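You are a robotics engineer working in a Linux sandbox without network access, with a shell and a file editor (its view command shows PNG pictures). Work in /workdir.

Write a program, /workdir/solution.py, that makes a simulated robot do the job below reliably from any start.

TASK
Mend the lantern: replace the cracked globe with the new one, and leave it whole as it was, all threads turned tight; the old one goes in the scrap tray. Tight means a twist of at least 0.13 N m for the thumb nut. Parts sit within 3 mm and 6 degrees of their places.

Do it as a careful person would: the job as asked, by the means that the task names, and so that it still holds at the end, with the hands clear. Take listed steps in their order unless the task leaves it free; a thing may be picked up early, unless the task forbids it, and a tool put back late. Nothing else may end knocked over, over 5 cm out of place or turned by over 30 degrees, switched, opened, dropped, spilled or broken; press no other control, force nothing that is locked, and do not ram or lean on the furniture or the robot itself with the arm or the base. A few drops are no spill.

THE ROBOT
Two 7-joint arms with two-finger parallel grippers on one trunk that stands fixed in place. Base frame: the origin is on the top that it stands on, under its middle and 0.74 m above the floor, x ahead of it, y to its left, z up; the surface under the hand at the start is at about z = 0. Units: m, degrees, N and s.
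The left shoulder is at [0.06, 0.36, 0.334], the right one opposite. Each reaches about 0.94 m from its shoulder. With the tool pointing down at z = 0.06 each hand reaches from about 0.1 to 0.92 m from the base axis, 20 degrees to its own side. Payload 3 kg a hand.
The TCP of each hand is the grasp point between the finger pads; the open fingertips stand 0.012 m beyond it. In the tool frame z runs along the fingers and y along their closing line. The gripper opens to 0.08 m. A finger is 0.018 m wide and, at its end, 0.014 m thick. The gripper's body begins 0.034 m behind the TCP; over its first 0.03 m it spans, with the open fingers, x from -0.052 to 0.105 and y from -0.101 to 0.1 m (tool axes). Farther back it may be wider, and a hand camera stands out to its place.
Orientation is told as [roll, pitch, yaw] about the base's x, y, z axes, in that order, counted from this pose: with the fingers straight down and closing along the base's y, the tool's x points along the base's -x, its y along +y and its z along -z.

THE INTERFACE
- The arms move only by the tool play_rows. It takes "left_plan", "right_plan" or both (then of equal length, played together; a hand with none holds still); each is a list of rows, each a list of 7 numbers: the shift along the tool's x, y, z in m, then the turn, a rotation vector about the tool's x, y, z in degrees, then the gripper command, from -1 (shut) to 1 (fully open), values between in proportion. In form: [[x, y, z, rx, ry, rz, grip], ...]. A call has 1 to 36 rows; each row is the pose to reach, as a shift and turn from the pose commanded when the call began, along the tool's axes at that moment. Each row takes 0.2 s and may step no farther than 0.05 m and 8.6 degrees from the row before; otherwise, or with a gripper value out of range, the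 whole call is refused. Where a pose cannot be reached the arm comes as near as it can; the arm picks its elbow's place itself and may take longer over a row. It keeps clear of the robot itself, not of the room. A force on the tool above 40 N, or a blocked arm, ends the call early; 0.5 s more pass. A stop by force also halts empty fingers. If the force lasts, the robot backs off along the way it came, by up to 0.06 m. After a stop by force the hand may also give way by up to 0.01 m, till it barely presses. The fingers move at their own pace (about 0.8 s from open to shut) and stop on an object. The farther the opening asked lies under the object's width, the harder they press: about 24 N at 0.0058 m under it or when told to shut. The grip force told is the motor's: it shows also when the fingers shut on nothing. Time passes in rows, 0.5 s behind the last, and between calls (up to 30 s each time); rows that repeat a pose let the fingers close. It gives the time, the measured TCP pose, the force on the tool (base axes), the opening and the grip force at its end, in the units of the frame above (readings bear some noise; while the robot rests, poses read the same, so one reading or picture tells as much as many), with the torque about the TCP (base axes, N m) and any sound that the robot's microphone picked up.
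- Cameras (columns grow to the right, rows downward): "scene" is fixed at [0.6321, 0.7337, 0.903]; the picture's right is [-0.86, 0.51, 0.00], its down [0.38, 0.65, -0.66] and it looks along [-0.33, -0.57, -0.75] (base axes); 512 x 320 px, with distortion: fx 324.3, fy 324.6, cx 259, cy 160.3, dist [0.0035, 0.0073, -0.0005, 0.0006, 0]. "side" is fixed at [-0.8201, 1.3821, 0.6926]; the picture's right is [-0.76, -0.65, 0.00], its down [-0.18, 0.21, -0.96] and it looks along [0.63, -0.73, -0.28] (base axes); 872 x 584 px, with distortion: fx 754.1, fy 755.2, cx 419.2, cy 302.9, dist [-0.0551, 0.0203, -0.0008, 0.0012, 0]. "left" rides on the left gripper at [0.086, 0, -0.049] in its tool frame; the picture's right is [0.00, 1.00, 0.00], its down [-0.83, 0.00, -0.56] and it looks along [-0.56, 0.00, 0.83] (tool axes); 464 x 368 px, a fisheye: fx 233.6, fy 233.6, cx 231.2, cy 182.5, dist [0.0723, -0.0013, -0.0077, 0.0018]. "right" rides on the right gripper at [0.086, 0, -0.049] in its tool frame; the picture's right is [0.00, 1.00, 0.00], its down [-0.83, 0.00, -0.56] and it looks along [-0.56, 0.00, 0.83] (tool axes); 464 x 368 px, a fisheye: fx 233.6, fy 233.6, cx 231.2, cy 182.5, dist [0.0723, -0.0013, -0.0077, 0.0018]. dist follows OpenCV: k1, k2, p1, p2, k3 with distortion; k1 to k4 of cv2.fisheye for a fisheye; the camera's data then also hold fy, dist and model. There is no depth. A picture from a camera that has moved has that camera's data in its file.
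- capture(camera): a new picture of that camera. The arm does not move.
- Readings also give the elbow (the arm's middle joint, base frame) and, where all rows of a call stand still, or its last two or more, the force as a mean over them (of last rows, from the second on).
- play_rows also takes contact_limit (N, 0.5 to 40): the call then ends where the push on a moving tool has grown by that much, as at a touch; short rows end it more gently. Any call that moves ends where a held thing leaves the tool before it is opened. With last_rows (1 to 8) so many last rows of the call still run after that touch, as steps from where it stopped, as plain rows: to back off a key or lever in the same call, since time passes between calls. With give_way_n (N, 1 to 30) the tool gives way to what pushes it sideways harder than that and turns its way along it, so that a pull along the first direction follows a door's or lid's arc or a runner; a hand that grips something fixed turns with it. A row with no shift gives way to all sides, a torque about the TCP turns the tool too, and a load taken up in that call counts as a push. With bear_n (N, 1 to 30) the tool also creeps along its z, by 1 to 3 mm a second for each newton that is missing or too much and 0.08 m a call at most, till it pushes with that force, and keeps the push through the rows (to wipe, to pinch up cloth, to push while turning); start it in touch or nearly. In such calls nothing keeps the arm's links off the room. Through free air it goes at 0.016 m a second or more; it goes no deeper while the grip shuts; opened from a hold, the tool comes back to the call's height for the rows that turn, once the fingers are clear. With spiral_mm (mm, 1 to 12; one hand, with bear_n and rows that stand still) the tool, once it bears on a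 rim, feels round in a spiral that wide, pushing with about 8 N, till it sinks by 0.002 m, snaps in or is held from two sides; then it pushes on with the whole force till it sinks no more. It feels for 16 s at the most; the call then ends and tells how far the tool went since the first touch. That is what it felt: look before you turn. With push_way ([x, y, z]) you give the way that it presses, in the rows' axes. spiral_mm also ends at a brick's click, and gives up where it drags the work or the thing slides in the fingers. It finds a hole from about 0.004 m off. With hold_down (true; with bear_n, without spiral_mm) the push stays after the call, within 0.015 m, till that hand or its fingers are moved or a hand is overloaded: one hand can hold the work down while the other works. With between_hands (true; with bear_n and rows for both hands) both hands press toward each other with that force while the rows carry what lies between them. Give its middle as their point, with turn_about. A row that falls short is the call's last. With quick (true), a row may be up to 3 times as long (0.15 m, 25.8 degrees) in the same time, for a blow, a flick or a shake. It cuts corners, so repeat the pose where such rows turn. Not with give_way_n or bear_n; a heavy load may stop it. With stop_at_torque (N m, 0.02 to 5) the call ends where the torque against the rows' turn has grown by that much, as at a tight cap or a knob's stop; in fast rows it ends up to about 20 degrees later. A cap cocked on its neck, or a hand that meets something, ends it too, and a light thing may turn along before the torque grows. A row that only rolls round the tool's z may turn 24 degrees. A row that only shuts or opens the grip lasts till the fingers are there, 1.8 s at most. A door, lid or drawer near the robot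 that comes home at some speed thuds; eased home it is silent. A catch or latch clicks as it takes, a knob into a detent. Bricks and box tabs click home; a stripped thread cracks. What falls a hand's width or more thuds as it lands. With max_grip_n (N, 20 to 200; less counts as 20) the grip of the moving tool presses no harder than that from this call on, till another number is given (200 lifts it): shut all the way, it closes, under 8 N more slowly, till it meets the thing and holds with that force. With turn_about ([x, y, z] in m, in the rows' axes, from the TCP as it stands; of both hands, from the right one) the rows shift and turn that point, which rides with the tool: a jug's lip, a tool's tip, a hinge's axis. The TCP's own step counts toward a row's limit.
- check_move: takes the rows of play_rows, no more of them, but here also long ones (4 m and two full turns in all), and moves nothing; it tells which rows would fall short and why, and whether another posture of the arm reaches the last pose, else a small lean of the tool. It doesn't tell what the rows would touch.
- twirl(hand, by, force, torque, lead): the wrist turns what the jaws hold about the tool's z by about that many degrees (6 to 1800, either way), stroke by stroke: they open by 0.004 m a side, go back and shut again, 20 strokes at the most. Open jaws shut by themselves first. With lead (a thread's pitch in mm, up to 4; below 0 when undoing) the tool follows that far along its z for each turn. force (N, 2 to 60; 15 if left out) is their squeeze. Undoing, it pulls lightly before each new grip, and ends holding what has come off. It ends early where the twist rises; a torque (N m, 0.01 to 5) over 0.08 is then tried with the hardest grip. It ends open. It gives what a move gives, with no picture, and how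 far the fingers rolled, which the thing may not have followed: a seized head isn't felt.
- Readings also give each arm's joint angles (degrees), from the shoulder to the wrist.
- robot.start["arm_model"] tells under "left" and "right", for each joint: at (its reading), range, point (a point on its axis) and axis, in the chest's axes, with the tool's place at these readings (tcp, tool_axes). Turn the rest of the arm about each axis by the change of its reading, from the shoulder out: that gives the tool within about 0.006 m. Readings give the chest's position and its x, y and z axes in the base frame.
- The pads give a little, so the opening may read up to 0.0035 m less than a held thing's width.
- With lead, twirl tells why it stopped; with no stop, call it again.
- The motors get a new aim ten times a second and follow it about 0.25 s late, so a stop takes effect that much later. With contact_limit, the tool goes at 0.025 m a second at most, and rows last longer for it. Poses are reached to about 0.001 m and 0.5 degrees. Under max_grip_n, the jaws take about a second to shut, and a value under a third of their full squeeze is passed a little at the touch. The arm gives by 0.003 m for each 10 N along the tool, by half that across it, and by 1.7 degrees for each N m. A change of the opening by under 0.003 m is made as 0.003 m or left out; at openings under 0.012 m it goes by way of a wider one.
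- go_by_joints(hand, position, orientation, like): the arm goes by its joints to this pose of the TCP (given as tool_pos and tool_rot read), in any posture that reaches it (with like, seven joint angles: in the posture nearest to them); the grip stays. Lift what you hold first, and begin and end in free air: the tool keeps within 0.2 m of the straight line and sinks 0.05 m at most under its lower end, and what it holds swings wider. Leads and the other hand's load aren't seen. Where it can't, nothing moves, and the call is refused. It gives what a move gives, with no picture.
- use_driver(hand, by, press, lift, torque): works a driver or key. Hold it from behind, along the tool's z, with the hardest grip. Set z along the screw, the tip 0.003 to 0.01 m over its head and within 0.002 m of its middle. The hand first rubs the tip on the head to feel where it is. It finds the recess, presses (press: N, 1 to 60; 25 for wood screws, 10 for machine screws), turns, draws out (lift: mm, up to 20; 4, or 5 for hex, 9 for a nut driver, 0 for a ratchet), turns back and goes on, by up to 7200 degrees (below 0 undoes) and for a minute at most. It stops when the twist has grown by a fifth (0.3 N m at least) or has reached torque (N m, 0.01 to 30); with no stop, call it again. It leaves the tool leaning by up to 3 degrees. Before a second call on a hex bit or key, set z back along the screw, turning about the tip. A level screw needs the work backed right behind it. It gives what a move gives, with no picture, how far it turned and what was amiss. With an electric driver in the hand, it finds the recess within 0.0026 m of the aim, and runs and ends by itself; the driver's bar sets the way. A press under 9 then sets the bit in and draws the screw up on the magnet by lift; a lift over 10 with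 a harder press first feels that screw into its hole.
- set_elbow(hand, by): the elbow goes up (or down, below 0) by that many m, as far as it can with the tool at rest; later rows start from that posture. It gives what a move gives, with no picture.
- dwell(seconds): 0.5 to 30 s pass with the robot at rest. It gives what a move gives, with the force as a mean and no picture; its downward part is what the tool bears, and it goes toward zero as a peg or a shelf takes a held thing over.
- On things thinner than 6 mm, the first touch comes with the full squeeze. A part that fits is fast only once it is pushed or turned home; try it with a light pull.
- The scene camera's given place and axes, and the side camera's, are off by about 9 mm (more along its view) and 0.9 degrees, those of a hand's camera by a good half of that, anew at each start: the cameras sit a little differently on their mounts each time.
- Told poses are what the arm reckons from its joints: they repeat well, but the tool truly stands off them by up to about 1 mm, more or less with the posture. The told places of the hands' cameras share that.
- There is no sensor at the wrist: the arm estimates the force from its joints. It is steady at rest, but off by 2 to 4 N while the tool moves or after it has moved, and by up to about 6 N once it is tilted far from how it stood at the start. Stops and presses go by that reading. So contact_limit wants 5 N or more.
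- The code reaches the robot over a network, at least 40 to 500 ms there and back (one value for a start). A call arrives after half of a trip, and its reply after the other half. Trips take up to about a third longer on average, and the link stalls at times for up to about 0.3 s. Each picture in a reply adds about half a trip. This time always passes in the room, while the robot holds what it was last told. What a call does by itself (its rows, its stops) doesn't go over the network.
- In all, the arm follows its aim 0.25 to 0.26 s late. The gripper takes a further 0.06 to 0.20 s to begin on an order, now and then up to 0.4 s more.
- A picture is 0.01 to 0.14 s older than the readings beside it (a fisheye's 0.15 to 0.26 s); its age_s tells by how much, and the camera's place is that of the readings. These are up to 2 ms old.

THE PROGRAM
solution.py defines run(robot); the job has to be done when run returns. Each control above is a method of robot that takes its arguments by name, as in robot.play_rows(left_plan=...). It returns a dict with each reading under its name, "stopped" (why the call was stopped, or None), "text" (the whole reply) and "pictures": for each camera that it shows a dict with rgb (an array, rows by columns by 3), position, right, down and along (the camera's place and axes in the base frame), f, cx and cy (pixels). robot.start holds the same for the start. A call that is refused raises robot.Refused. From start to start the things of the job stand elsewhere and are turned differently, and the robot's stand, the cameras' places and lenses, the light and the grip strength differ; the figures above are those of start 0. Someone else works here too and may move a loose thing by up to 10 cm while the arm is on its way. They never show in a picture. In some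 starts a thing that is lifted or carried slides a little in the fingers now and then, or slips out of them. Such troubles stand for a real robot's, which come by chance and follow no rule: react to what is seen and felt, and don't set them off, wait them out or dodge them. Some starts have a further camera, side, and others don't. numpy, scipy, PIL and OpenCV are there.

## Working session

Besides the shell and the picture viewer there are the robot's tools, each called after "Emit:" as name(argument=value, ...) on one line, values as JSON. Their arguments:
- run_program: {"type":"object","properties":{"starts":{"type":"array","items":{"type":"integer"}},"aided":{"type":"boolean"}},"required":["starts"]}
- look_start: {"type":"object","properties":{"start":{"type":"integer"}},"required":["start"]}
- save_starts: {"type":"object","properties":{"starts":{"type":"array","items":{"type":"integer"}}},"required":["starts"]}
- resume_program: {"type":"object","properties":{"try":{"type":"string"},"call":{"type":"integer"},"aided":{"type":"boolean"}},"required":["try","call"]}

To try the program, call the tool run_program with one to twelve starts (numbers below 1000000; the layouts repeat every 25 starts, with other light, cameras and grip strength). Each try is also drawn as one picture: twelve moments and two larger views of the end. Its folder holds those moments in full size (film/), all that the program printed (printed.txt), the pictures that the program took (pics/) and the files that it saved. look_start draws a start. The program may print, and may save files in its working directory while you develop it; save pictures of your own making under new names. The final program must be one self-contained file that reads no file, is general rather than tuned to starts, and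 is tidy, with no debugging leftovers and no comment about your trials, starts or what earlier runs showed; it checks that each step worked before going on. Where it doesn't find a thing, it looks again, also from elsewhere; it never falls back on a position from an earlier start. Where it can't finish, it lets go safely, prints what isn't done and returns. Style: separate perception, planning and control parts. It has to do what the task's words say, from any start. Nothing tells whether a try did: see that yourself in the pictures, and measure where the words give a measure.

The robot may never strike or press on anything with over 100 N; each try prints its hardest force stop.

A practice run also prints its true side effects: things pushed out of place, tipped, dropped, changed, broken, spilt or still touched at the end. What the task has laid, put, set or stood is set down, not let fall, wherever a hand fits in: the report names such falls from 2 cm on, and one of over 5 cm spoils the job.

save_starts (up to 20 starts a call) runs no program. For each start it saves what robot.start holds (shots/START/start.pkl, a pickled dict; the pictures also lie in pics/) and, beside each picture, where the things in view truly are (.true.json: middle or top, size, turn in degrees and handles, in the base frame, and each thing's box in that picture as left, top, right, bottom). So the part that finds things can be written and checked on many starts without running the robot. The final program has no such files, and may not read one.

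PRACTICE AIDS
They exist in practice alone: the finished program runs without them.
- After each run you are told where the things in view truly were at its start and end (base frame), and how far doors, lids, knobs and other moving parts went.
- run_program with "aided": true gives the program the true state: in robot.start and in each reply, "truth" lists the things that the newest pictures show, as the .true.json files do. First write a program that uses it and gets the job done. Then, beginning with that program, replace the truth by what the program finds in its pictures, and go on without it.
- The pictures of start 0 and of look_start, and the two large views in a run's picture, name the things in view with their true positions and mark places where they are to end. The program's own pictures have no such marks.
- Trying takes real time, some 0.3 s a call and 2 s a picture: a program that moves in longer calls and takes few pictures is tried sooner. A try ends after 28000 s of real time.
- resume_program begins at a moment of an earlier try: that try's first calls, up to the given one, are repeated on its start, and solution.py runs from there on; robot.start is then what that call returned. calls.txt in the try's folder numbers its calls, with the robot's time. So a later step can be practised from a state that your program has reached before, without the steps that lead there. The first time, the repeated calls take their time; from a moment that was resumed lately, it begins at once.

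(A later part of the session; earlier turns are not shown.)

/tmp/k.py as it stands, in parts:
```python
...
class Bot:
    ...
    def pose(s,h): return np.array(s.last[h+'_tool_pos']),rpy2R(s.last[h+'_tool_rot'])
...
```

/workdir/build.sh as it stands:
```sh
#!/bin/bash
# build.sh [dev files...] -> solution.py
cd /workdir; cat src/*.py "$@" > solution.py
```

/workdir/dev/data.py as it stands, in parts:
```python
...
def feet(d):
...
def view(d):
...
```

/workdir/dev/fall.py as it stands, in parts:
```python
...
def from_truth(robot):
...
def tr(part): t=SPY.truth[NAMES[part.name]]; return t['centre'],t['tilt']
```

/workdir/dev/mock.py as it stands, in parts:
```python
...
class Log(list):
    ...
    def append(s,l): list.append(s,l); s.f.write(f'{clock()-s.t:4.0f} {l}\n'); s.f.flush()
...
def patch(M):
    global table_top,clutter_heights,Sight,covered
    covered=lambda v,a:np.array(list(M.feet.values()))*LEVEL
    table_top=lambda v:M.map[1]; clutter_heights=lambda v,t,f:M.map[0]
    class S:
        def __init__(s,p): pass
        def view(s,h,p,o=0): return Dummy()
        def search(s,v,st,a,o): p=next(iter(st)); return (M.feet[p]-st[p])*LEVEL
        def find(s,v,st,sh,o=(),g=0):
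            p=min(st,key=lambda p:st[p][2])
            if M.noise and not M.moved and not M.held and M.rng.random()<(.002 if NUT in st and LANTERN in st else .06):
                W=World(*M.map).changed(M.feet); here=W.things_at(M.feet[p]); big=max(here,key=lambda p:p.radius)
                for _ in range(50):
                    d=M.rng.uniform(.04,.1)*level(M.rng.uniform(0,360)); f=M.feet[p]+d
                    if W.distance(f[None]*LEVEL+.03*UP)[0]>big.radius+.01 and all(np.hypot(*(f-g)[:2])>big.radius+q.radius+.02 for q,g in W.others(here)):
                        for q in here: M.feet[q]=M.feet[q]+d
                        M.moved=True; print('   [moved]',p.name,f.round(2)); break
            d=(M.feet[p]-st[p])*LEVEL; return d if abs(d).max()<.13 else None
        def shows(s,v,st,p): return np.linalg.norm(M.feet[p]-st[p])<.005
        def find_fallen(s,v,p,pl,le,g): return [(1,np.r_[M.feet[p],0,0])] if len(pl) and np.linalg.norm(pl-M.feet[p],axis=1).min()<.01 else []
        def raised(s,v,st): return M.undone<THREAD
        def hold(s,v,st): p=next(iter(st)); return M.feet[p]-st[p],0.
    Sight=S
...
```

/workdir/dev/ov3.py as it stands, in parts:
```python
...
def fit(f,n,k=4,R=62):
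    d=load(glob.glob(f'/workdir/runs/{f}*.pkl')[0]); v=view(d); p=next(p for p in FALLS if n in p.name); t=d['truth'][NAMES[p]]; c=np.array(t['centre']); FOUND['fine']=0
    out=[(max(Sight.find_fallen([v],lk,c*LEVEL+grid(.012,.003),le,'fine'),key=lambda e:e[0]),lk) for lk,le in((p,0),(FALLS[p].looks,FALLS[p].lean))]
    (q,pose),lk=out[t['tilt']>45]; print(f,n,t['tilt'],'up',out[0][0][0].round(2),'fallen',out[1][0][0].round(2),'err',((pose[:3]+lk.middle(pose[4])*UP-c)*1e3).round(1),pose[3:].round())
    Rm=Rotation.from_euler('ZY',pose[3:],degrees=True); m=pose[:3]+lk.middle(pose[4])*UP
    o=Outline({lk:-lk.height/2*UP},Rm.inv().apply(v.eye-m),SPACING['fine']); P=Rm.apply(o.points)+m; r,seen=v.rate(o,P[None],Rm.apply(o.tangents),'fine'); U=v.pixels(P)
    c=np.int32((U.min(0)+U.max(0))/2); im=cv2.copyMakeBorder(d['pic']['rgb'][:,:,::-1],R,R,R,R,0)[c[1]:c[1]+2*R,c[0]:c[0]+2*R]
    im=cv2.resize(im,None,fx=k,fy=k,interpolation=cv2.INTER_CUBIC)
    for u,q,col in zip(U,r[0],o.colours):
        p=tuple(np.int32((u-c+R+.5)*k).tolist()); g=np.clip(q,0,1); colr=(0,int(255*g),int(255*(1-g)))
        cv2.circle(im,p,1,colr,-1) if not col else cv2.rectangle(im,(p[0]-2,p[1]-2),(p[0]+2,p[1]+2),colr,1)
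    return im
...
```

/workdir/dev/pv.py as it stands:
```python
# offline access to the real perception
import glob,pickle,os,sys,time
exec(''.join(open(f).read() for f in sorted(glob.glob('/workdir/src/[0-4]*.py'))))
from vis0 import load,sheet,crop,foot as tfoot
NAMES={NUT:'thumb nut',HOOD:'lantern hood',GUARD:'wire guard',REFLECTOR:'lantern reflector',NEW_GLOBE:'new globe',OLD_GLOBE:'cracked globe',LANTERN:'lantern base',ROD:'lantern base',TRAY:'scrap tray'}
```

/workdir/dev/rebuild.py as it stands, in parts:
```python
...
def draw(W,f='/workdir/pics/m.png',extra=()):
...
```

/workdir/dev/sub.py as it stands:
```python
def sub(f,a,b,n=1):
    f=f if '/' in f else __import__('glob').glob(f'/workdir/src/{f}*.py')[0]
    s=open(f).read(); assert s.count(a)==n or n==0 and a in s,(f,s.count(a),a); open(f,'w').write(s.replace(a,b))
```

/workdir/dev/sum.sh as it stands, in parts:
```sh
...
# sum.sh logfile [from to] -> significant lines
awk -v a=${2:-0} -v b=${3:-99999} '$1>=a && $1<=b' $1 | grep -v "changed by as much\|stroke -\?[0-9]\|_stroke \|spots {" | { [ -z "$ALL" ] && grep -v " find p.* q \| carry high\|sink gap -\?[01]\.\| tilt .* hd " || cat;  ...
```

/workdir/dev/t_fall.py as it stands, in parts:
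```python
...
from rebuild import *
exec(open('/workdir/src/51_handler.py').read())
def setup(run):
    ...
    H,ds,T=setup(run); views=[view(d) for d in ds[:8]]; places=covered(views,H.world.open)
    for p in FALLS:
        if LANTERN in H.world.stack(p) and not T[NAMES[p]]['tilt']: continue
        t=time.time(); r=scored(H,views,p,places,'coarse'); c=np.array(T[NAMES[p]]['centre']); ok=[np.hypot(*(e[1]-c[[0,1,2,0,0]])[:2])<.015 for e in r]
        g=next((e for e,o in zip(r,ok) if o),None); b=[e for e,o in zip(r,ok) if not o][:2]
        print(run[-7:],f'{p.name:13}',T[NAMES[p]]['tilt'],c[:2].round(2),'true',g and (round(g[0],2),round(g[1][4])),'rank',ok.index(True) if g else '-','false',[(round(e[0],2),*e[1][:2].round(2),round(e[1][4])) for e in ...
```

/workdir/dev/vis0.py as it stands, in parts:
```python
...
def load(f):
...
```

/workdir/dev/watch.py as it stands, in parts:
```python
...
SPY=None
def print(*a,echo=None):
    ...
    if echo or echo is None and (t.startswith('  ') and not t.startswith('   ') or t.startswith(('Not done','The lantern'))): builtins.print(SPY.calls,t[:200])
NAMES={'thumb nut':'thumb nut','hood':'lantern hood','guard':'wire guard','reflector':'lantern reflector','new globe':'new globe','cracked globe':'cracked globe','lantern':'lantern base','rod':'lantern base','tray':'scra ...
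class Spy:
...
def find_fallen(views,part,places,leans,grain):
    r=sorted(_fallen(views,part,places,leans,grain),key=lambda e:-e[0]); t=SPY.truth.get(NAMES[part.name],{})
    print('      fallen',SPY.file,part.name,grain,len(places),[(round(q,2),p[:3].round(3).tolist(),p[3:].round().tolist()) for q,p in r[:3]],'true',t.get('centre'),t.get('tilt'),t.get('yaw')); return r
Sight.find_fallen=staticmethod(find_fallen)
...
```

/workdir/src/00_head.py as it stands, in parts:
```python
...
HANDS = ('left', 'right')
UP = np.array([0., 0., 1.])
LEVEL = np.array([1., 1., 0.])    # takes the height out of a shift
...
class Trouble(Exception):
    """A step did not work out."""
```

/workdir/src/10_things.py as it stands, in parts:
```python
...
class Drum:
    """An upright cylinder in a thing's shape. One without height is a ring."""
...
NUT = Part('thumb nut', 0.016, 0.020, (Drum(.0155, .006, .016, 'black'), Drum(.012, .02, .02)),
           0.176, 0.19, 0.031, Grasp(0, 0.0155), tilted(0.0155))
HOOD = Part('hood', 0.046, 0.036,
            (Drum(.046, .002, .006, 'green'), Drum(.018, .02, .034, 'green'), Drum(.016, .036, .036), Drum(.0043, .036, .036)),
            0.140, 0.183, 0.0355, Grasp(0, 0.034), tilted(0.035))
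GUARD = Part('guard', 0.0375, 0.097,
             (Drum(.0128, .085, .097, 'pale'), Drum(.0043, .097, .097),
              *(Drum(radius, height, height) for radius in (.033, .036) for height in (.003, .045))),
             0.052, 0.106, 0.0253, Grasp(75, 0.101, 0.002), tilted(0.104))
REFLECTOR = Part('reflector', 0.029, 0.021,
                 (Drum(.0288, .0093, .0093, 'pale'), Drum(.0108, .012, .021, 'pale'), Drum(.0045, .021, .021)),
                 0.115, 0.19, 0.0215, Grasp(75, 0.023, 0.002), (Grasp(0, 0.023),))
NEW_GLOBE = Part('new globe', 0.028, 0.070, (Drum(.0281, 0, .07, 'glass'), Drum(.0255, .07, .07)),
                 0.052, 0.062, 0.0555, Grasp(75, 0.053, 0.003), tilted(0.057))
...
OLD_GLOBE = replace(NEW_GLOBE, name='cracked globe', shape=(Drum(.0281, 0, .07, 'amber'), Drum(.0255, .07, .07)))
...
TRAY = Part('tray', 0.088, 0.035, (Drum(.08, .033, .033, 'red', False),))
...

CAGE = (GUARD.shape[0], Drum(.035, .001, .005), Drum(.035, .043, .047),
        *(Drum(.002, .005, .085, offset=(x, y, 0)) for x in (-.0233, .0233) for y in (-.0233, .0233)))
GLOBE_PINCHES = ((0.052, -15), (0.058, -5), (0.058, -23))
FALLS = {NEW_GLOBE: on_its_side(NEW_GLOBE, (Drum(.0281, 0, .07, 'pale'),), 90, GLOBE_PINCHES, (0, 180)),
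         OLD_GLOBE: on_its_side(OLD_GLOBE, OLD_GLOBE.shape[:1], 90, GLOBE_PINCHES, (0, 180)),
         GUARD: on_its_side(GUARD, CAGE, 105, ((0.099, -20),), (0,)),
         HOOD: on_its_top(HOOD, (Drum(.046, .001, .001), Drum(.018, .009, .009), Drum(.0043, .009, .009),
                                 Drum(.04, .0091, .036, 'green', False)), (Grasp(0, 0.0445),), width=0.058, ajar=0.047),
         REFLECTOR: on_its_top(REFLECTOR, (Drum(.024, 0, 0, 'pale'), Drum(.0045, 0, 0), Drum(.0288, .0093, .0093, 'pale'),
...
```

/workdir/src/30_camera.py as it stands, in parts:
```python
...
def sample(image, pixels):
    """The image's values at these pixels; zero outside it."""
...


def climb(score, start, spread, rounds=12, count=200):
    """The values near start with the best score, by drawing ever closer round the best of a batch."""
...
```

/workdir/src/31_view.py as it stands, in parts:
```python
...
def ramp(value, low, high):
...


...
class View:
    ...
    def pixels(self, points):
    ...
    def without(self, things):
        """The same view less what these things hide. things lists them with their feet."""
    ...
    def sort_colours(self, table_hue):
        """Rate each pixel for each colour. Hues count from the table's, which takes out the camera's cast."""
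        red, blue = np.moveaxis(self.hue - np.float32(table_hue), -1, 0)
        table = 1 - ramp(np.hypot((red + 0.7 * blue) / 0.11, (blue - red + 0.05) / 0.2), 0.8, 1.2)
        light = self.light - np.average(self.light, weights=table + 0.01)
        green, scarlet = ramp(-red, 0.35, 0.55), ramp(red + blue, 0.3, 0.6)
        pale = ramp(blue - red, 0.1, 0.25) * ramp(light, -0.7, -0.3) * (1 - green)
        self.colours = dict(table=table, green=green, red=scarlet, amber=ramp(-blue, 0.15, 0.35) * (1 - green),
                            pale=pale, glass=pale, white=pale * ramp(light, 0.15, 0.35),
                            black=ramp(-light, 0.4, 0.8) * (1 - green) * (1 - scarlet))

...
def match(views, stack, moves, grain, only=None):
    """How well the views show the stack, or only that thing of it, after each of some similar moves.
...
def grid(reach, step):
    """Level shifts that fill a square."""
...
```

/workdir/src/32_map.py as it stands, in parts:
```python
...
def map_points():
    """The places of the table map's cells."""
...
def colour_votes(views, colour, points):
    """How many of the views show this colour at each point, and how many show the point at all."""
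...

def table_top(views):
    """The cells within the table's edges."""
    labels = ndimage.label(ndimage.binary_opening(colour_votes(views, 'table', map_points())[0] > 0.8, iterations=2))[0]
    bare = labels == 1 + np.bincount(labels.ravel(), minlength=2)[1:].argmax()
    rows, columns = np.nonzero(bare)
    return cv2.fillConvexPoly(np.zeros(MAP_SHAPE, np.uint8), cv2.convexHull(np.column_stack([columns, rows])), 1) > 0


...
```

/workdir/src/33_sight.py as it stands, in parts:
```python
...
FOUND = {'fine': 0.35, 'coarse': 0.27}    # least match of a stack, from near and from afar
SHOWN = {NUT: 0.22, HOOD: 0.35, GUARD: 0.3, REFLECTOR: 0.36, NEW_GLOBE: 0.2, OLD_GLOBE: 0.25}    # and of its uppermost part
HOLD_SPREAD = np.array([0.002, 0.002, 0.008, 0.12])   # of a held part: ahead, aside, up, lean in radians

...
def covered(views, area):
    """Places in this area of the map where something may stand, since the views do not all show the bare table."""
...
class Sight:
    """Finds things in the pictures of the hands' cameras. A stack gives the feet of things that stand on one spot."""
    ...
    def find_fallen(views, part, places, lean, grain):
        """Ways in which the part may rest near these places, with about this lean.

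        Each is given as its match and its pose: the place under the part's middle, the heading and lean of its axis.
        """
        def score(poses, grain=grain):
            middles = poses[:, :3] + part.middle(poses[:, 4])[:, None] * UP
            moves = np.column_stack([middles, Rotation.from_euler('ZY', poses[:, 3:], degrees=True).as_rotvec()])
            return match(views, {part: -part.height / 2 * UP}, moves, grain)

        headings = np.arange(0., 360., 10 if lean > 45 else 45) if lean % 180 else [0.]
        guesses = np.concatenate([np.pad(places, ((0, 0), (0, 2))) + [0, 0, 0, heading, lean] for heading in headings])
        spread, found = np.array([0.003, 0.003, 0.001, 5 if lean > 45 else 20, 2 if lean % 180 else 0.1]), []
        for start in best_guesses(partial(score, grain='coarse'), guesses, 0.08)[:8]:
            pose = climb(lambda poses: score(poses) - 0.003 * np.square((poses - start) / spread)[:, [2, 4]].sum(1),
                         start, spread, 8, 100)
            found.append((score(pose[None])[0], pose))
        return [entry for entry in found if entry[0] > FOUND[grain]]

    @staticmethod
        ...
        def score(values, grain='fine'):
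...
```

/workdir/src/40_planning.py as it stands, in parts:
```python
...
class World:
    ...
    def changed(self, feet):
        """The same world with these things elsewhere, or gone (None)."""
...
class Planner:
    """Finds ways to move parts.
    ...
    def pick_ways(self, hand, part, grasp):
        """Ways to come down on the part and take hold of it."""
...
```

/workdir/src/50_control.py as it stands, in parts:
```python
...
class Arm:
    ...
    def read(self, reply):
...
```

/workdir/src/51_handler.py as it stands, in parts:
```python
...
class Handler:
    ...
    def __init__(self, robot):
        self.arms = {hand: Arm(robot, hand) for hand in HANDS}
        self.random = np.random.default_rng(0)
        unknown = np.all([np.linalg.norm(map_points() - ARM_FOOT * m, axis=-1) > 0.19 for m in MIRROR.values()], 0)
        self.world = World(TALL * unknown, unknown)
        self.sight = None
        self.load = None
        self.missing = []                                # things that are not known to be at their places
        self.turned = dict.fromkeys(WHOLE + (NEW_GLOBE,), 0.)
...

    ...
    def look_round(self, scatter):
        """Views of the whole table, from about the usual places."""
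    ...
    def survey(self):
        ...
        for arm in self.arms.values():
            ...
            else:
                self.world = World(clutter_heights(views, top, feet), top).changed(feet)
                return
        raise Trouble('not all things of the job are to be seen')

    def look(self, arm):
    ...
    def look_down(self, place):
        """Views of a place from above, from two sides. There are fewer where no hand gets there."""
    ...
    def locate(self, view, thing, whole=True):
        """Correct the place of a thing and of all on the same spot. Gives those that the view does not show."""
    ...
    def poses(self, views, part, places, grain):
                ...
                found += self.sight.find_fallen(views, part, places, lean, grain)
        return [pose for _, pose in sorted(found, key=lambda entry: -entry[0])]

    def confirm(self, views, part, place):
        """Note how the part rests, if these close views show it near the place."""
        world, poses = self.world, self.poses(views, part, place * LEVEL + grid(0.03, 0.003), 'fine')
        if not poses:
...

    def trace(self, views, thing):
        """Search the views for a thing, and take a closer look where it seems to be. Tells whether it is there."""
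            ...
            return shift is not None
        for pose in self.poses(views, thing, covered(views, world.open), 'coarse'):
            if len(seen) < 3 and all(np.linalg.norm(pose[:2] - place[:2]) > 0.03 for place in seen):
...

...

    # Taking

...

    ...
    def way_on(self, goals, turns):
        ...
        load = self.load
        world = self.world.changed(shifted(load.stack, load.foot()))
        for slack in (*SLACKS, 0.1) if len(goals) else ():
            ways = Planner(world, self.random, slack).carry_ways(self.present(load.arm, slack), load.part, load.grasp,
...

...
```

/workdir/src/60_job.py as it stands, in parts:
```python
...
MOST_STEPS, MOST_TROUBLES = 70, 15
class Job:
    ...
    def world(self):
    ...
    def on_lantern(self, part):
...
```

View /workdir/pics/m.png

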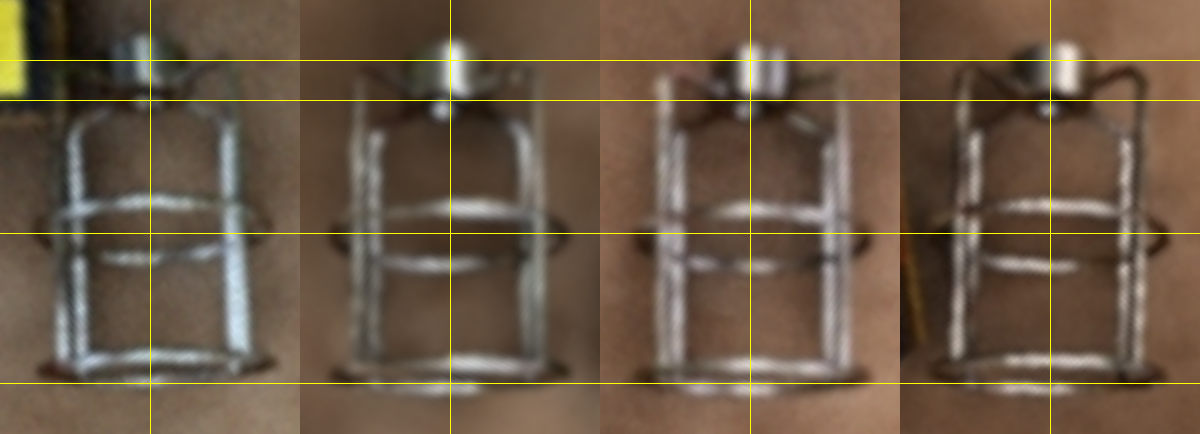

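```bash
cd /workdir/dev; cat > a_.py <<'E'
from data import *
S=[('033_start0/p038',1),('033_start10/p041',126),('033_start4/p039',155),('033_start6/p049',98)]
D=[]
for f,h in S:
    d=load(glob.glob(f'/workdir/runs/{f}*.pkl')[0]); D.append((view(d),np.array(d['truth']['wire guard']['centre']),h))
def model(P):
    z1,z2,r,w,top,t,u=P
    return replace(GUARD,shape=(Drum(.0128,.097,.097),Drum(r,z1-u,z1+u),Drum(r,z2-u,z2+u),*(Drum(t,z1,top,offset=(x,y,0)) for x in(-w,w) for y in(-w,w))))
def sc(P,g='fine'):
    lk=model(P); out=[]
    for v,c,h in D:
        f=lambda p:match([v],{lk:-.0485*UP},np.column_stack([p[:,:3],Rotation.from_euler('ZY',np.column_stack([p[:,3],105+0*p[:,3]]),degrees=True).as_rotvec()]),g)
        b=climb(f,[*c,h],[.002,.002,.0005,2],7,80); out.append((f(b[None])[0],*((b[:3]-c)*1e3),b[3]))
    return np.array(out)
P=np.array([.003,.044,.035,.025,.082,.0015,.0015]); best=sc(P)[:,0].mean()
for it in range(2):
  for i,st in ((1,.001),(0,.001),(3,.001),(2,.001),(5,.0005),(6,.0005)):
    for s in (1,-1):
        while True:
            Q=P.copy(); Q[i]+=s*st/(it+1)
            if min(Q[5:])<.0002: break
            q=sc(Q)[:,0].mean()
            if q>best+.002: P,best=Q,q
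            else: break
  print(P.round(4),best)
print(sc(P).round(2)); print(sc(P,'coarse').round(2)[:,0])
E
python3 a_.py
```

```text
[0.002 0.044 0.034 0.025 0.082 0.002 0.002] 0.38699776073825803
[0.002  0.0435 0.034  0.025  0.082  0.002  0.002 ] 0.39300074507351695
[[ 3.8000e-01  1.7600e+00  6.0000e-01 -1.3200e+00 -1.6000e-01]
 [ 3.8000e-01  5.8000e-01 -6.0000e-02 -1.7900e+00  1.2616e+02]
 [ 3.9000e-01  3.9000e-01 -1.1900e+00 -1.4600e+00  1.5485e+02]
 [ 4.3000e-01  5.1000e-01  5.0000e-02 -1.3600e+00  9.7680e+01]]
[0.31 0.31 0.28 0.32]
```

```bash
cd /workdir/dev; python3 - <<'E'
from sub import sub
sub('10',"CAGE = (GUARD.shape[0], Drum(.035, .001, .005), Drum(.035, .043, .047),\n        *(Drum(.002, .005, .085, offset=(x, y, 0)) for x in (-.0233, .0233) for y in (-.0233, .0233)))",
"CAGE = (Drum(.0128, .097, .097), Drum(.034, 0, .004), Drum(.034, .0415, .0455), Drum(.002, .005, .08, 'table', False),\n        *(Drum(.002, .002, .082, offset=(x, y, 0)) for x in (-.025, .025) for y in (-.025, .025)))")
s=open('t_fall.py').read().replace("    for p in FALLS:\n","    for p in [p for p in FALLS if os.environ.get('P','') in p.name]:\n").replace("f'{time.time()-t:.0f}s'","f'{time.time()-t:.0f}s',len(places),np.hypot(*(places-c)[:,:2].T).min().round(3)"); open('t_fall.py','w').write(s)
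E
export P=guard; (OMP_NUM_THREADS=1 python3 t_fall.py 037_start0 038_start4 > /tmp/a.txt 2>&1 &  OMP_NUM_THREADS=1 python3 t_fall.py 040_start10 041_start6 > /tmp/b.txt 2>&1; wait); cat /tmp/a.txt /tmp/b.txt | sed 's/np.float64//g; s/[()]//g' | cut -c1-170
```

```text
_start0 guard         105 [ 0.53 -0.02] true None rank - false [0.23, 0.49, -0.12, 106, 0.22, 0.5, -0.12, 106] 76s 16845 0.002
_start4 guard         105 [ 0.3  -0.06] true None rank - false [0.24, 0.19, -0.09, 107, 0.24, 0.19, -0.09, 106] 79s 18608 0.002
start10 guard         105 [0.33 0.24] true None rank - false [0.23, 0.62, -0.02, 0, 0.23, 0.62, -0.02, 0] 57s 12349 0.003
_start6 guard         105 [ 0.49 -0.07] true None rank - false [0.23, 0.5, 0.03, 106, 0.23, 0.5, 0.03, 106] 70s 15503 0.003
```

```bash
cd /workdir/dev; cat > a_.py <<'E'
from t_fall import *
ims=[]
for run,h in (('037_start0',0),('038_start4',155),('041_start6',98)):
    H,ds,T=setup(run); views=[view(d) for d in ds[:8]]; c=np.array(T['wire guard']['centre']); lk=FALLS[GUARD].looks
    hs=np.arange(0,360,5.); mv=np.column_stack([np.tile(c,(72,1)),Rotation.from_euler('ZY',np.column_stack([hs,105+0*hs]),degrees=True).as_rotvec()])
    s=np.array([match(views,{lk:-.0485*UP},m[None],'coarse')[0] for m in mv]); b=s.argmax()
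    print(run,hs[b],s[b].round(2),np.median(s).round(2),[match([v],{lk:-.0485*UP},mv[b][None],'coarse')[0].round(2).item() for v in views],match(views,{lk:-.0485*UP},mv[b][None],'fine').round(2))
    row=[]
    for d,v in zip(ds,views):
        u=np.clip(np.int32(v.pixels(c[None])[0]),0,[463,367]); R=30; row.append(cv2.resize(cv2.copyMakeBorder(d['pic']['rgb'][:,:,::-1],R,R,R,R,0)[u[1]:u[1]+2*R,u[0]:u[0]+2*R],None,fx=2.5,fy=2.5,interpolation=cv2.INTER_CUBIC))
    ims.append(np.hstack(row))
cv2.imwrite('/workdir/pics/m.png',np.vstack(ims))
E
python3 a_.py
```

```text
037_start0 0.0 0.14 0.06 [0.06, 0.07, 0.21, 0.17, 0.16, 0.13, 0.19, 0.15] [0.15]
038_start4 155.0 0.16 0.06 [0.12, 0.15, 0.25, 0.2, 0.11, 0.09, 0.17, 0.14] [0.14]
041_start6 105.0 0.14 0.06 [0.13, 0.16, 0.13, 0.18, 0.14, 0.1, 0.16, 0.16] [0.14]
```

View /workdir/pics/m.png

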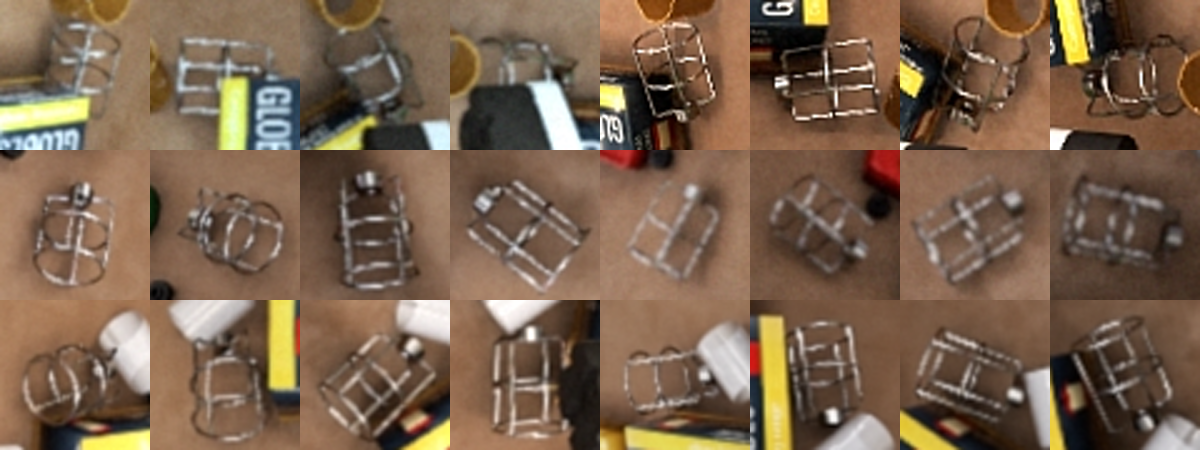

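```bash
cd /workdir/dev; cat > a_.py <<'E'
from t_fall import *
def cases():
    for run in ('037_start0','038_start4','040_start10','041_start6'):
        H,ds,T=setup(run); yield run,H,[view(d) for d in ds[:8]],np.array(T['wire guard']['centre']),H.world.others([GUARD])
C=list(cases())
for sg,pw in ((4,1),(7,1),(7,2),(10,2)):
  out=[]
  for run,H,views,c,others in C:
    vs=[v.without(others) for v in views]
    for v in vs:
        e=np.linalg.norm(v.edges['fine'],axis=2); v.colours=dict(v.colours,wiry=cv2.GaussianBlur(e*v.clear,(0,0),sg)*cv2.GaussianBlur(np.float32(v.colours['table']),(0,0),sg)**pw)
    P=map_points(); f,s=colour_votes(vs,'wiry',P+.04*UP); q=f/(s+1)*H.world.open; d=np.hypot(*np.moveaxis((P-c)[...,:2],-1,0))
    b=np.unravel_index(np.where(d<.06,q,0).argmax(),q.shape); o=np.unravel_index(np.where(d>.08,q,0).argmax(),q.shape)
    out.append(f'{q[b]:.3f}@{d[b]*1e3:.0f}mm vs {q[o]:.3f}{P[o][:2].round(2)}')
  print(sg,pw,' | '.join(out))
E
python3 a_.py
```

```text
4 1 0.253@56mm vs 0.266[0.09 0.02] | 0.192@41mm vs 0.255[ 0.5  -0.01] | 0.191@53mm vs 0.310[ 0.55 -0.06] | 0.163@59mm vs 0.255[ 0.53 -0.19]
7 1 0.210@56mm vs 0.213[ 0.5 -0.1] | 0.171@48mm vs 0.202[0.5 0. ] | 0.181@54mm vs 0.248[ 0.55 -0.05] | 0.139@46mm vs 0.195[0.09 0.  ]
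7 2 0.165@56mm vs 0.186[0.09 0.02] | 0.140@56mm vs 0.177[0.5 0. ] | 0.136@53mm vs 0.214[ 0.54 -0.05] | 0.104@59mm vs 0.169[0.1  0.01]
10 2 0.123@56mm vs 0.150[ 0.49 -0.12] | 0.121@56mm vs 0.144[0.49 0.  ] | 0.133@57mm vs 0.173[ 0.54 -0.05] | 0.094@59mm vs 0.135[0.1 0. ]
```

```bash
cd /workdir/dev; cat > a_.py <<'E'
from t_fall import *
def cases():
    for run in ('037_start0','038_start4','040_start10','041_start6','042_start13'):
        H,ds,T=setup(run); r0='033_'+run.split('_')[1]; W0,_=world(r0,9)
        old=[view(load(f)) for f in sorted(glob.glob(f'/workdir/runs/{r0}/p*.pkl'))[:8]]
        yield run,H,[view(d) for d in ds[:8]],old,T,W0
C=list(cases()); P=map_points(); ims=[]
def busy(views,others,sg):
    vs=[v.without(others) for v in views]
    for v in vs: v.colours=dict(v.colours,wiry=np.linalg.norm(v.edges['fine'],axis=2))
    f,s=(ndimage.gaussian_filter(sum(colour_votes(vs,'wiry',P+z*UP)[i] for z in(.02,.035,.05)),sg) for i in(0,1)); return f/(s+3)
for sg in (1.5,2.5):
  out=[]
  for run,H,views,old,T,W0 in C[:4]:
    c=np.array(T['wire guard']['centre']); others=H.world.others([GUARD])+list(W0.feet.items())
    q=(busy(views,others,sg)-busy(old,others,sg))*H.world.open; d=np.hypot(*np.moveaxis((P-c)[...,:2],-1,0))
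    b=np.unravel_index(np.where(d<.06,q,0).argmax(),q.shape); o=np.unravel_index(np.where(d>.08,q,0).argmax(),q.shape)
    out.append(f'{q[b]:.3f}@{d[b]*1e3:.0f}mm vs {q[o]:.3f}{P[o][:2].round(2)}'); ims.append(np.uint8(np.clip(q*1200+60,0,255))[::-1,::-1])
  print(sg,' | '.join(out))
cv2.imwrite('/workdir/pics/m.png',cv2.resize(np.hstack(ims[4:]),None,fx=1.6,fy=1.6))
E
python3 a_.py
```

```text
1.5 0.203@30mm vs 0.155[ 0.21 -0.22] | 0.234@13mm vs 0.148[0.3  0.39] | 0.277@19mm vs 0.136[0.01 0.17] | 0.218@28mm vs 0.080[ 0.28 -0.23]
2.5 0.157@30mm vs 0.106[ 0.2 -0.2] | 0.210@6mm vs 0.065[0.31 0.39] | 0.236@11mm vs 0.100[0.   0.17] | 0.170@23mm vs 0.060[ 0.49 -0.15]
```

```bash
cd /workdir/dev; cat > a_.py <<'E'
from t_fall import *
FOUND['fine']=-1; rng=np.random.default_rng(int(sys.argv[1])); R={}
fs=sorted(glob.glob('/workdir/runs/033_start[0456]/p*_seek.pkl')+glob.glob('/workdir/runs/033_start1[03]/p*_seek.pkl')); rng.shuffle(fs); t0=time.time()
for f in fs:
    d=load(f); v=view(d); T=d['truth']
    things=[(p,np.array(T[n]['centre'])-p.height/2*UP*(p.fit is not None)) for p,n in NAMES.items() if n in T and p is not TRAY]
    things=[(p,g*LEVEL if not p.fit else g) for p,g in things]; vv=v.without(things)
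    e=cv2.GaussianBlur(np.linalg.norm(v.edges['fine'],axis=2)*vv.clear,(0,0),5)
    G=grid(.16,.01)+v.eye*LEVEL; G=G[[min(np.hypot(*(g-h)[:2]) for _,h in things)>.11 for g in G]]; w=sample(e,v.pixels(G[None]))[0]**2
    if not len(G): continue
    c=G[rng.choice(len(G),p=w/w.sum())]
    for p in FALLS:
        for lk,le in((p,0),(FALLS[p].looks,FALLS[p].lean)):
            R.setdefault((p.name,le),[]).append(max(q for q,_ in Sight.find_fallen([vv],lk,c+grid(.03,.003),le,'fine')))
    if time.time()-t0>150: break
pickle.dump(R,open(f'/tmp/neg{sys.argv[1]}.pkl','wb'))
E
(OMP_NUM_THREADS=1 python3 a_.py 0 & OMP_NUM_THREADS=1 python3 a_.py 1; wait); python3 - <<'E'
import pickle,numpy as np
A,B=(pickle.load(open(f'/tmp/neg{i}.pkl','rb')) for i in (0,1))
for k in A: x=np.array(A[k]+B[k]); print(k,len(x),np.percentile(x,[50,90,100]).round(2))
E
```

```text
('new globe', 0) 132 [0.09 0.26 0.35]
('new globe', 90) 132 [0.25 0.53 0.72]
('cracked globe', 0) 132 [0.09 0.14 0.26]
('cracked globe', 90) 132 [0.21 0.3  0.47]
('guard', 0) 132 [0.09 0.22 0.31]
('guard', 105) 132 [0.18 0.25 0.5 ]
('hood', 0) 132 [0.07 0.15 0.29]
('hood', 180) 132 [0.07 0.14 0.6 ]
('reflector', 0) 132 [0.1  0.25 0.41]
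('reflector', 180) 132 [0.12 0.27 0.37]
('thumb nut', 0) 132 [0.11 0.3  0.45]
('thumb nut', 180) 132 [0.08 0.27 0.38]
```

```bash
cd /workdir/dev; python3 - <<'E'
from sub import sub
sub('31',"""                            black=ramp(-light, 0.4, 0.8) * (1 - green) * (1 - scarlet))""","""                            black=ramp(-light, 0.4, 0.8) * (1 - green) * (1 - scarlet),
                            edge=np.linalg.norm(self.edges['fine'], axis=2))""")
sub('32','''def table_top(views):''','''def edge_density(views, things):
    """How full of edges the views are just above each cell, apart from these things (listed with their feet)."""
    views = [view.without(things) for view in views]
    votes = sum(colour_votes(views, 'edge', map_points() + height * UP) for height in (0.02, 0.035, 0.05))
    edges, seen = ndimage.gaussian_filter(votes, (0, 2.5, 2.5))
    return edges / (seen + 3)


def table_top(views):''')
sub('33',"""        return [entry for entry in found if entry[0] > FOUND[grain]]
""","""        return found
""")
sub('33',"HOLD_SPREAD =","RESTS = {NUT: 0.33, HOOD: 0.35, GUARD: 0.28, REFLECTOR: 0.38, NEW_GLOBE: 0.35, OLD_GLOBE: 0.33}    # and of one that has fallen\nHOLD_SPREAD =")
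sub('33',"""        headings = np.arange(0., 360., 10 if lean > 45 else 45) if lean % 180 else [0.]
""","""        if not len(places):
            return []
        headings = np.arange(0., 180 if lean == 90 else 360, 10 if lean > 45 else 45) if lean % 180 else [0.]
""")
sub('33',"            found.append((score(pose[None])[0], pose))","            found.append((score(pose[None])[0] / (1.6 if lean == 90 and grain == 'fine' else 1), pose))")
sub('51',"""        return [pose for _, pose in sorted(found, key=lambda entry: -entry[0])]
""","""        least = RESTS[part] if grain == 'fine' else 0.2
        return [pose for score, pose in sorted(found, key=lambda entry: -entry[0]) if score > least]
""")
sub('51',"place * LEVEL + grid(0.03, 0.003), 'fine')","place * LEVEL + grid(0.045 if part is GUARD else 0.03, 0.003), 'fine')")
s=open('/workdir/src/51_handler.py').read(); a=s.index("        for pose in self.poses(views, thing, covered("); b=s.index("    # Taking")
s=s[:a]+'''        if thing is GUARD:    # from afar its wires only show as edges where there were none
            news = (edge_density(views, world.others(self.missing)) - self.first_edges) * world.open
            places = map_points().reshape(-1, 3)[np.argsort(-news, axis=None)]
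        else:
            places = [pose[:3] for pose in self.poses(views, thing, covered(views, world.open), 'coarse')]
        for place in places:
            if len(seen) < 3 and all(np.linalg.norm((place - before)[:2]) > 2 * thing.radius for before in seen):
                seen.append(place)
                if self.confirm(self.look_down(place), thing, place):
                    return True
        return False

    def seek(self):
        """Look for the first thing that is missing: from above its last place, then all over the table."""
        thing, place = self.missing[0], self.world.feet[self.missing[0]]
        views, stack = self.look_down(place), self.world.stack(thing)
        if views and thing not in self.world.lying and (len(stack) > 1 or not thing.fit) and not self.locate(views[0], thing):
            self.missing = [part for part in self.missing if part not in stack]
        elif (thing.fit and self.confirm(views, thing, place)
              or any(self.trace(self.look_round(scatter), thing) for scatter in (0., 0.1))):
            self.missing.remove(thing)
        else:
            raise Trouble(f'the {thing.name} is nowhere to be seen')

'''+s[b:]
open('/workdir/src/51_handler.py','w').write(s)
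sub('51',"""        world, poses = self.world, self.poses(views, part, place""","""        world = self.world
        poses = views and self.poses(views, part, place""")
sub('51',"        self.sight = None\n","        self.sight = self.first_edges = None\n")
sub('51',"""top).changed(feet)
                return
""","""top).changed(feet)
                self.first_edges = edge_density(views, feet.items())
                return
""")
sub('/workdir/dev/mock.py',"global table_top,clutter_heights,Sight,covered","global table_top,clutter_heights,Sight,covered,edge_density\n    edge_density=lambda v,t:0*map_points()[...,0]")
sub('/workdir/dev/watch.py',"print('      fallen',SPY.file,part.name,grain,len(places),[(round(q,2),p[:3].round(3).tolist(),p[3:].round().tolist()) for q,p in r[:3]],'true',t.get('centre'),t.get('tilt'),t.get('yaw'))",
 "print('      fallen',SPY.file,part.name,grain,len(views),*[f'{q:.2f} {p[:3].round(3).tolist()} {p[3:].round().tolist()}' for q,p in r[:1+(grain!='fine')]],'true',t.get('centre'),t.get('tilt'))")
E
cat > e62.py <<'E'
def run(robot):
  J,H=from_truth(robot); W=H.world; H.first_edges=0
  try:
    H.missing=[p for p in (OLD_GLOBE,NEW_GLOBE,GUARD,HOOD,REFLECTOR,NUT) if p in W.lying or not J.on_lantern(p) and p in (NUT,GUARD)]
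    for p in H.missing: W.feet[p]=W.feet[p]+[.008,-.006,0]
    W.lying={}
    steps=J.steps_left
    J.steps_left=lambda:[s for s in steps() if s[0].startswith(('look','stand','put down'))]
    global MOST_TROUBLES; MOST_TROUBLES=5
    J.run(); print('  END',{p.name:tr(p)[1] for p in FALLS})
  except Exception: print('CRASH',traceback.format_exc()[-600:],echo=True)
E
cd ..; ./build.sh dev/watch.py dev/fall.py dev/e62.py; cd dev; OMP_NUM_THREADS=1 timeout 500 python3 mock.py 1 1 3 | cut -c1-300
```

```text
3 cpu 55 t 215 nut 2160 spots 5 takes 1 high 1   CRASH t(name='thumb nut', radius=0.016 ['[slip] thumb nut', 'the right hand did not get there: the held thing left the tool', "CRASH t(name='thumb nut', radius=0.016, height=0.02, shape=(Drum(radius=0.005, bottom=0, top=0, colour='', edged=True, offse
```

Emit:
resume_program(try="runs/033_start0", call=295, aided=true)

```text
start 0: the program ran to its end; ended at 622 s after 68 calls; force stops 0; side effects: lamp globe old was dropped, not set down; picture: runs/043_start0/film.png
truly, at the start (base frame, m): lantern base middle [0.187, -0.039, 0.095], turned -124.0 degrees; new globe middle [0.224, 0.122, 0.035], turned -163.0 degrees; lantern reflector middle [0.189, -0.037, 0.126], turned -124.0 degrees; wire guard middle [0.189, -0.037, 0.101], turned -124.0 degrees; lantern hood middle [0.189, -0.037, 0.158], turned -124.0 degrees; thumb nut middle [0.189, -0.037, 0.186], turned -124.0 degrees; cracked globe middle [0.189, -0.037, 0.087], turned -124.0 degrees; lamp scrap top [0.339, -0.261, 0.004], turned -59.0 degrees; spare globes box middle [0.6, -0.15, 0.045], turned -89.0 degrees; lamp cells box middle [0.6, -0.39, 0.035], turned -92.0 degrees
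truly, at the end (base frame, m): lantern base middle [0.188, -0.038, 0.095], turned -120.0 degrees; new globe middle [0.224, 0.122, 0.035], turned -163.0 degrees; lantern reflector middle [0.319, 0.079, 0.011], turned 161.0 degrees; wire guard middle [0.53, -0.023, 0.035], turned -179.0 degrees; lantern hood middle [0.21, -0.194, 0.018], turned 107.0 degrees; thumb nut middle [0.142, 0.061, 0.01], turned 143.0 degrees; cracked globe middle [0.44, -0.015, 0.035], turned -114.0 degrees; lamp scrap top [0.339, -0.261, 0.004], turned -59.0 degrees
62   there is no way to stand the guard up
62   there is no way to stand the guard up
62   there is no way to stand the guard up
62   there is no way to stand the guard up
62   there is no way to stand the guard up
68 Not done: stand the guard up; stand the hood up; stand the reflector up
68   END {'new globe': 0, 'cracked globe': 0, 'guard': 105, 'hood': 180, 'reflector': 180, 'thumb nut': 0}
```

```bash
cd /workdir; grep "fallen" runs/043_start0/log.txt | cut -c17-150; cd dev; cat > a_.py <<'E'
from t_fall import *
ims=[]
for run,ly in (('037_start0',{GUARD:0}),('038_start4',{GUARD:155,NEW_GLOBE:169,OLD_GLOBE:57}),('041_start6',{GUARD:98,NEW_GLOBE:43}),('040_start10',{})):
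    H,ds,T=setup(run); W=H.world
    for p,h in ly.items(): W.lying[p]=(h,FALLS[p].lean)
    for p in W.lying:
        if p is GUARD and p not in ly: continue
        out=[]
        for g in FALLS[p].rights+FALLS[p].shifts: out.append([max(len(Planner(W,np.random.default_rng(0),s).pick_ways(h,p,g)) for h in HANDS) for s in (1,.25)])
        print(run,p.name,len(FALLS[p].rights),out)
    im=draw(W,None).copy(); ims.append(im[80:560,130:760])
cv2.imwrite('/workdir/pics/m.png',np.vstack([np.hstack(ims[:2]),np.hstack(ims[2:])]))
E
python3 a_.py
```

```text
  fallen p010_l_seek guard fine 2 0.17 [0.577, -0.071, 0.001] [7.0, 0.0] true [0.53, -0.023, 0.035] 105
  fallen p010_l_seek guard fine 2 0.31 [0.53, -0.022, 0.001] [361.0, 106.0] true [0.53, -0.023, 0.035] 105
  fallen p012_l_seek hood fine 2 0.50 [0.208, -0.195, 0.001] [-14.0, -0.0] true [0.21, -0.194, 0.018] 180
  fallen p012_l_seek hood fine 2 0.83 [0.209, -0.193, 0.001] [-2.0, 180.0] true [0.21, -0.194, 0.018] 180
  fallen p014_l_seek reflector fine 2 0.50 [0.319, 0.081, 0.003] [-9.0, -0.0] true [0.319, 0.079, 0.011] 180
  fallen p014_l_seek reflector fine 2 0.69 [0.318, 0.08, 0.002] [-5.0, 180.0] true [0.319, 0.079, 0.011] 180
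  fallen p016_l_seek thumb nut fine 2 0.63 [0.14, 0.062, 0.001] [-11.0, -0.0] true [0.142, 0.061, 0.01] 0
  fallen p016_l_seek thumb nut fine 2 0.29 [0.139, 0.063, -0.0] [5.0, 180.0] true [0.142, 0.061, 0.01] 0
037_start0 hood 1 [[59, 145], [59, 145]]
037_start0 guard 1 [[0, 0], [0, 0], [0, 0]]
037_start0 reflector 1 [[83, 154], [83, 154], [89, 139], [80, 98], [68, 127]]
038_start4 thumb nut 1 [[0, 0], [0, 0], [0, 0], [0, 0], [0, 0]]
038_start4 guard 1 [[0, 0], [0, 0], [0, 0]]
038_start4 reflector 1 [[0, 0], [0, 0], [0, 0], [0, 0], [0, 0]]
038_start4 new globe 6 [[0, 0], [0, 0], [0, 0], [0, 0], [0, 0], [0, 0], [0, 0], [0, 0], [0, 0], [0, 0]]
038_start4 cracked globe 6 [[0, 15], [0, 0], [23, 29], [0, 0], [0, 0], [0, 0], [36, 41], [0, 0], [0, 0], [0, 0]]
041_start6 thumb nut 1 [[0, 0], [0, 0], [0, 0], [0, 0], [0, 0]]
041_start6 guard 1 [[0, 0], [0, 0], [0, 0]]
041_start6 new globe 6 [[0, 0], [0, 0], [0, 0], [0, 0], [0, 0], [0, 0], [0, 0], [0, 0], [0, 0], [0, 0]]
040_start10 hood 1 [[0, 0], [0, 0]]
```

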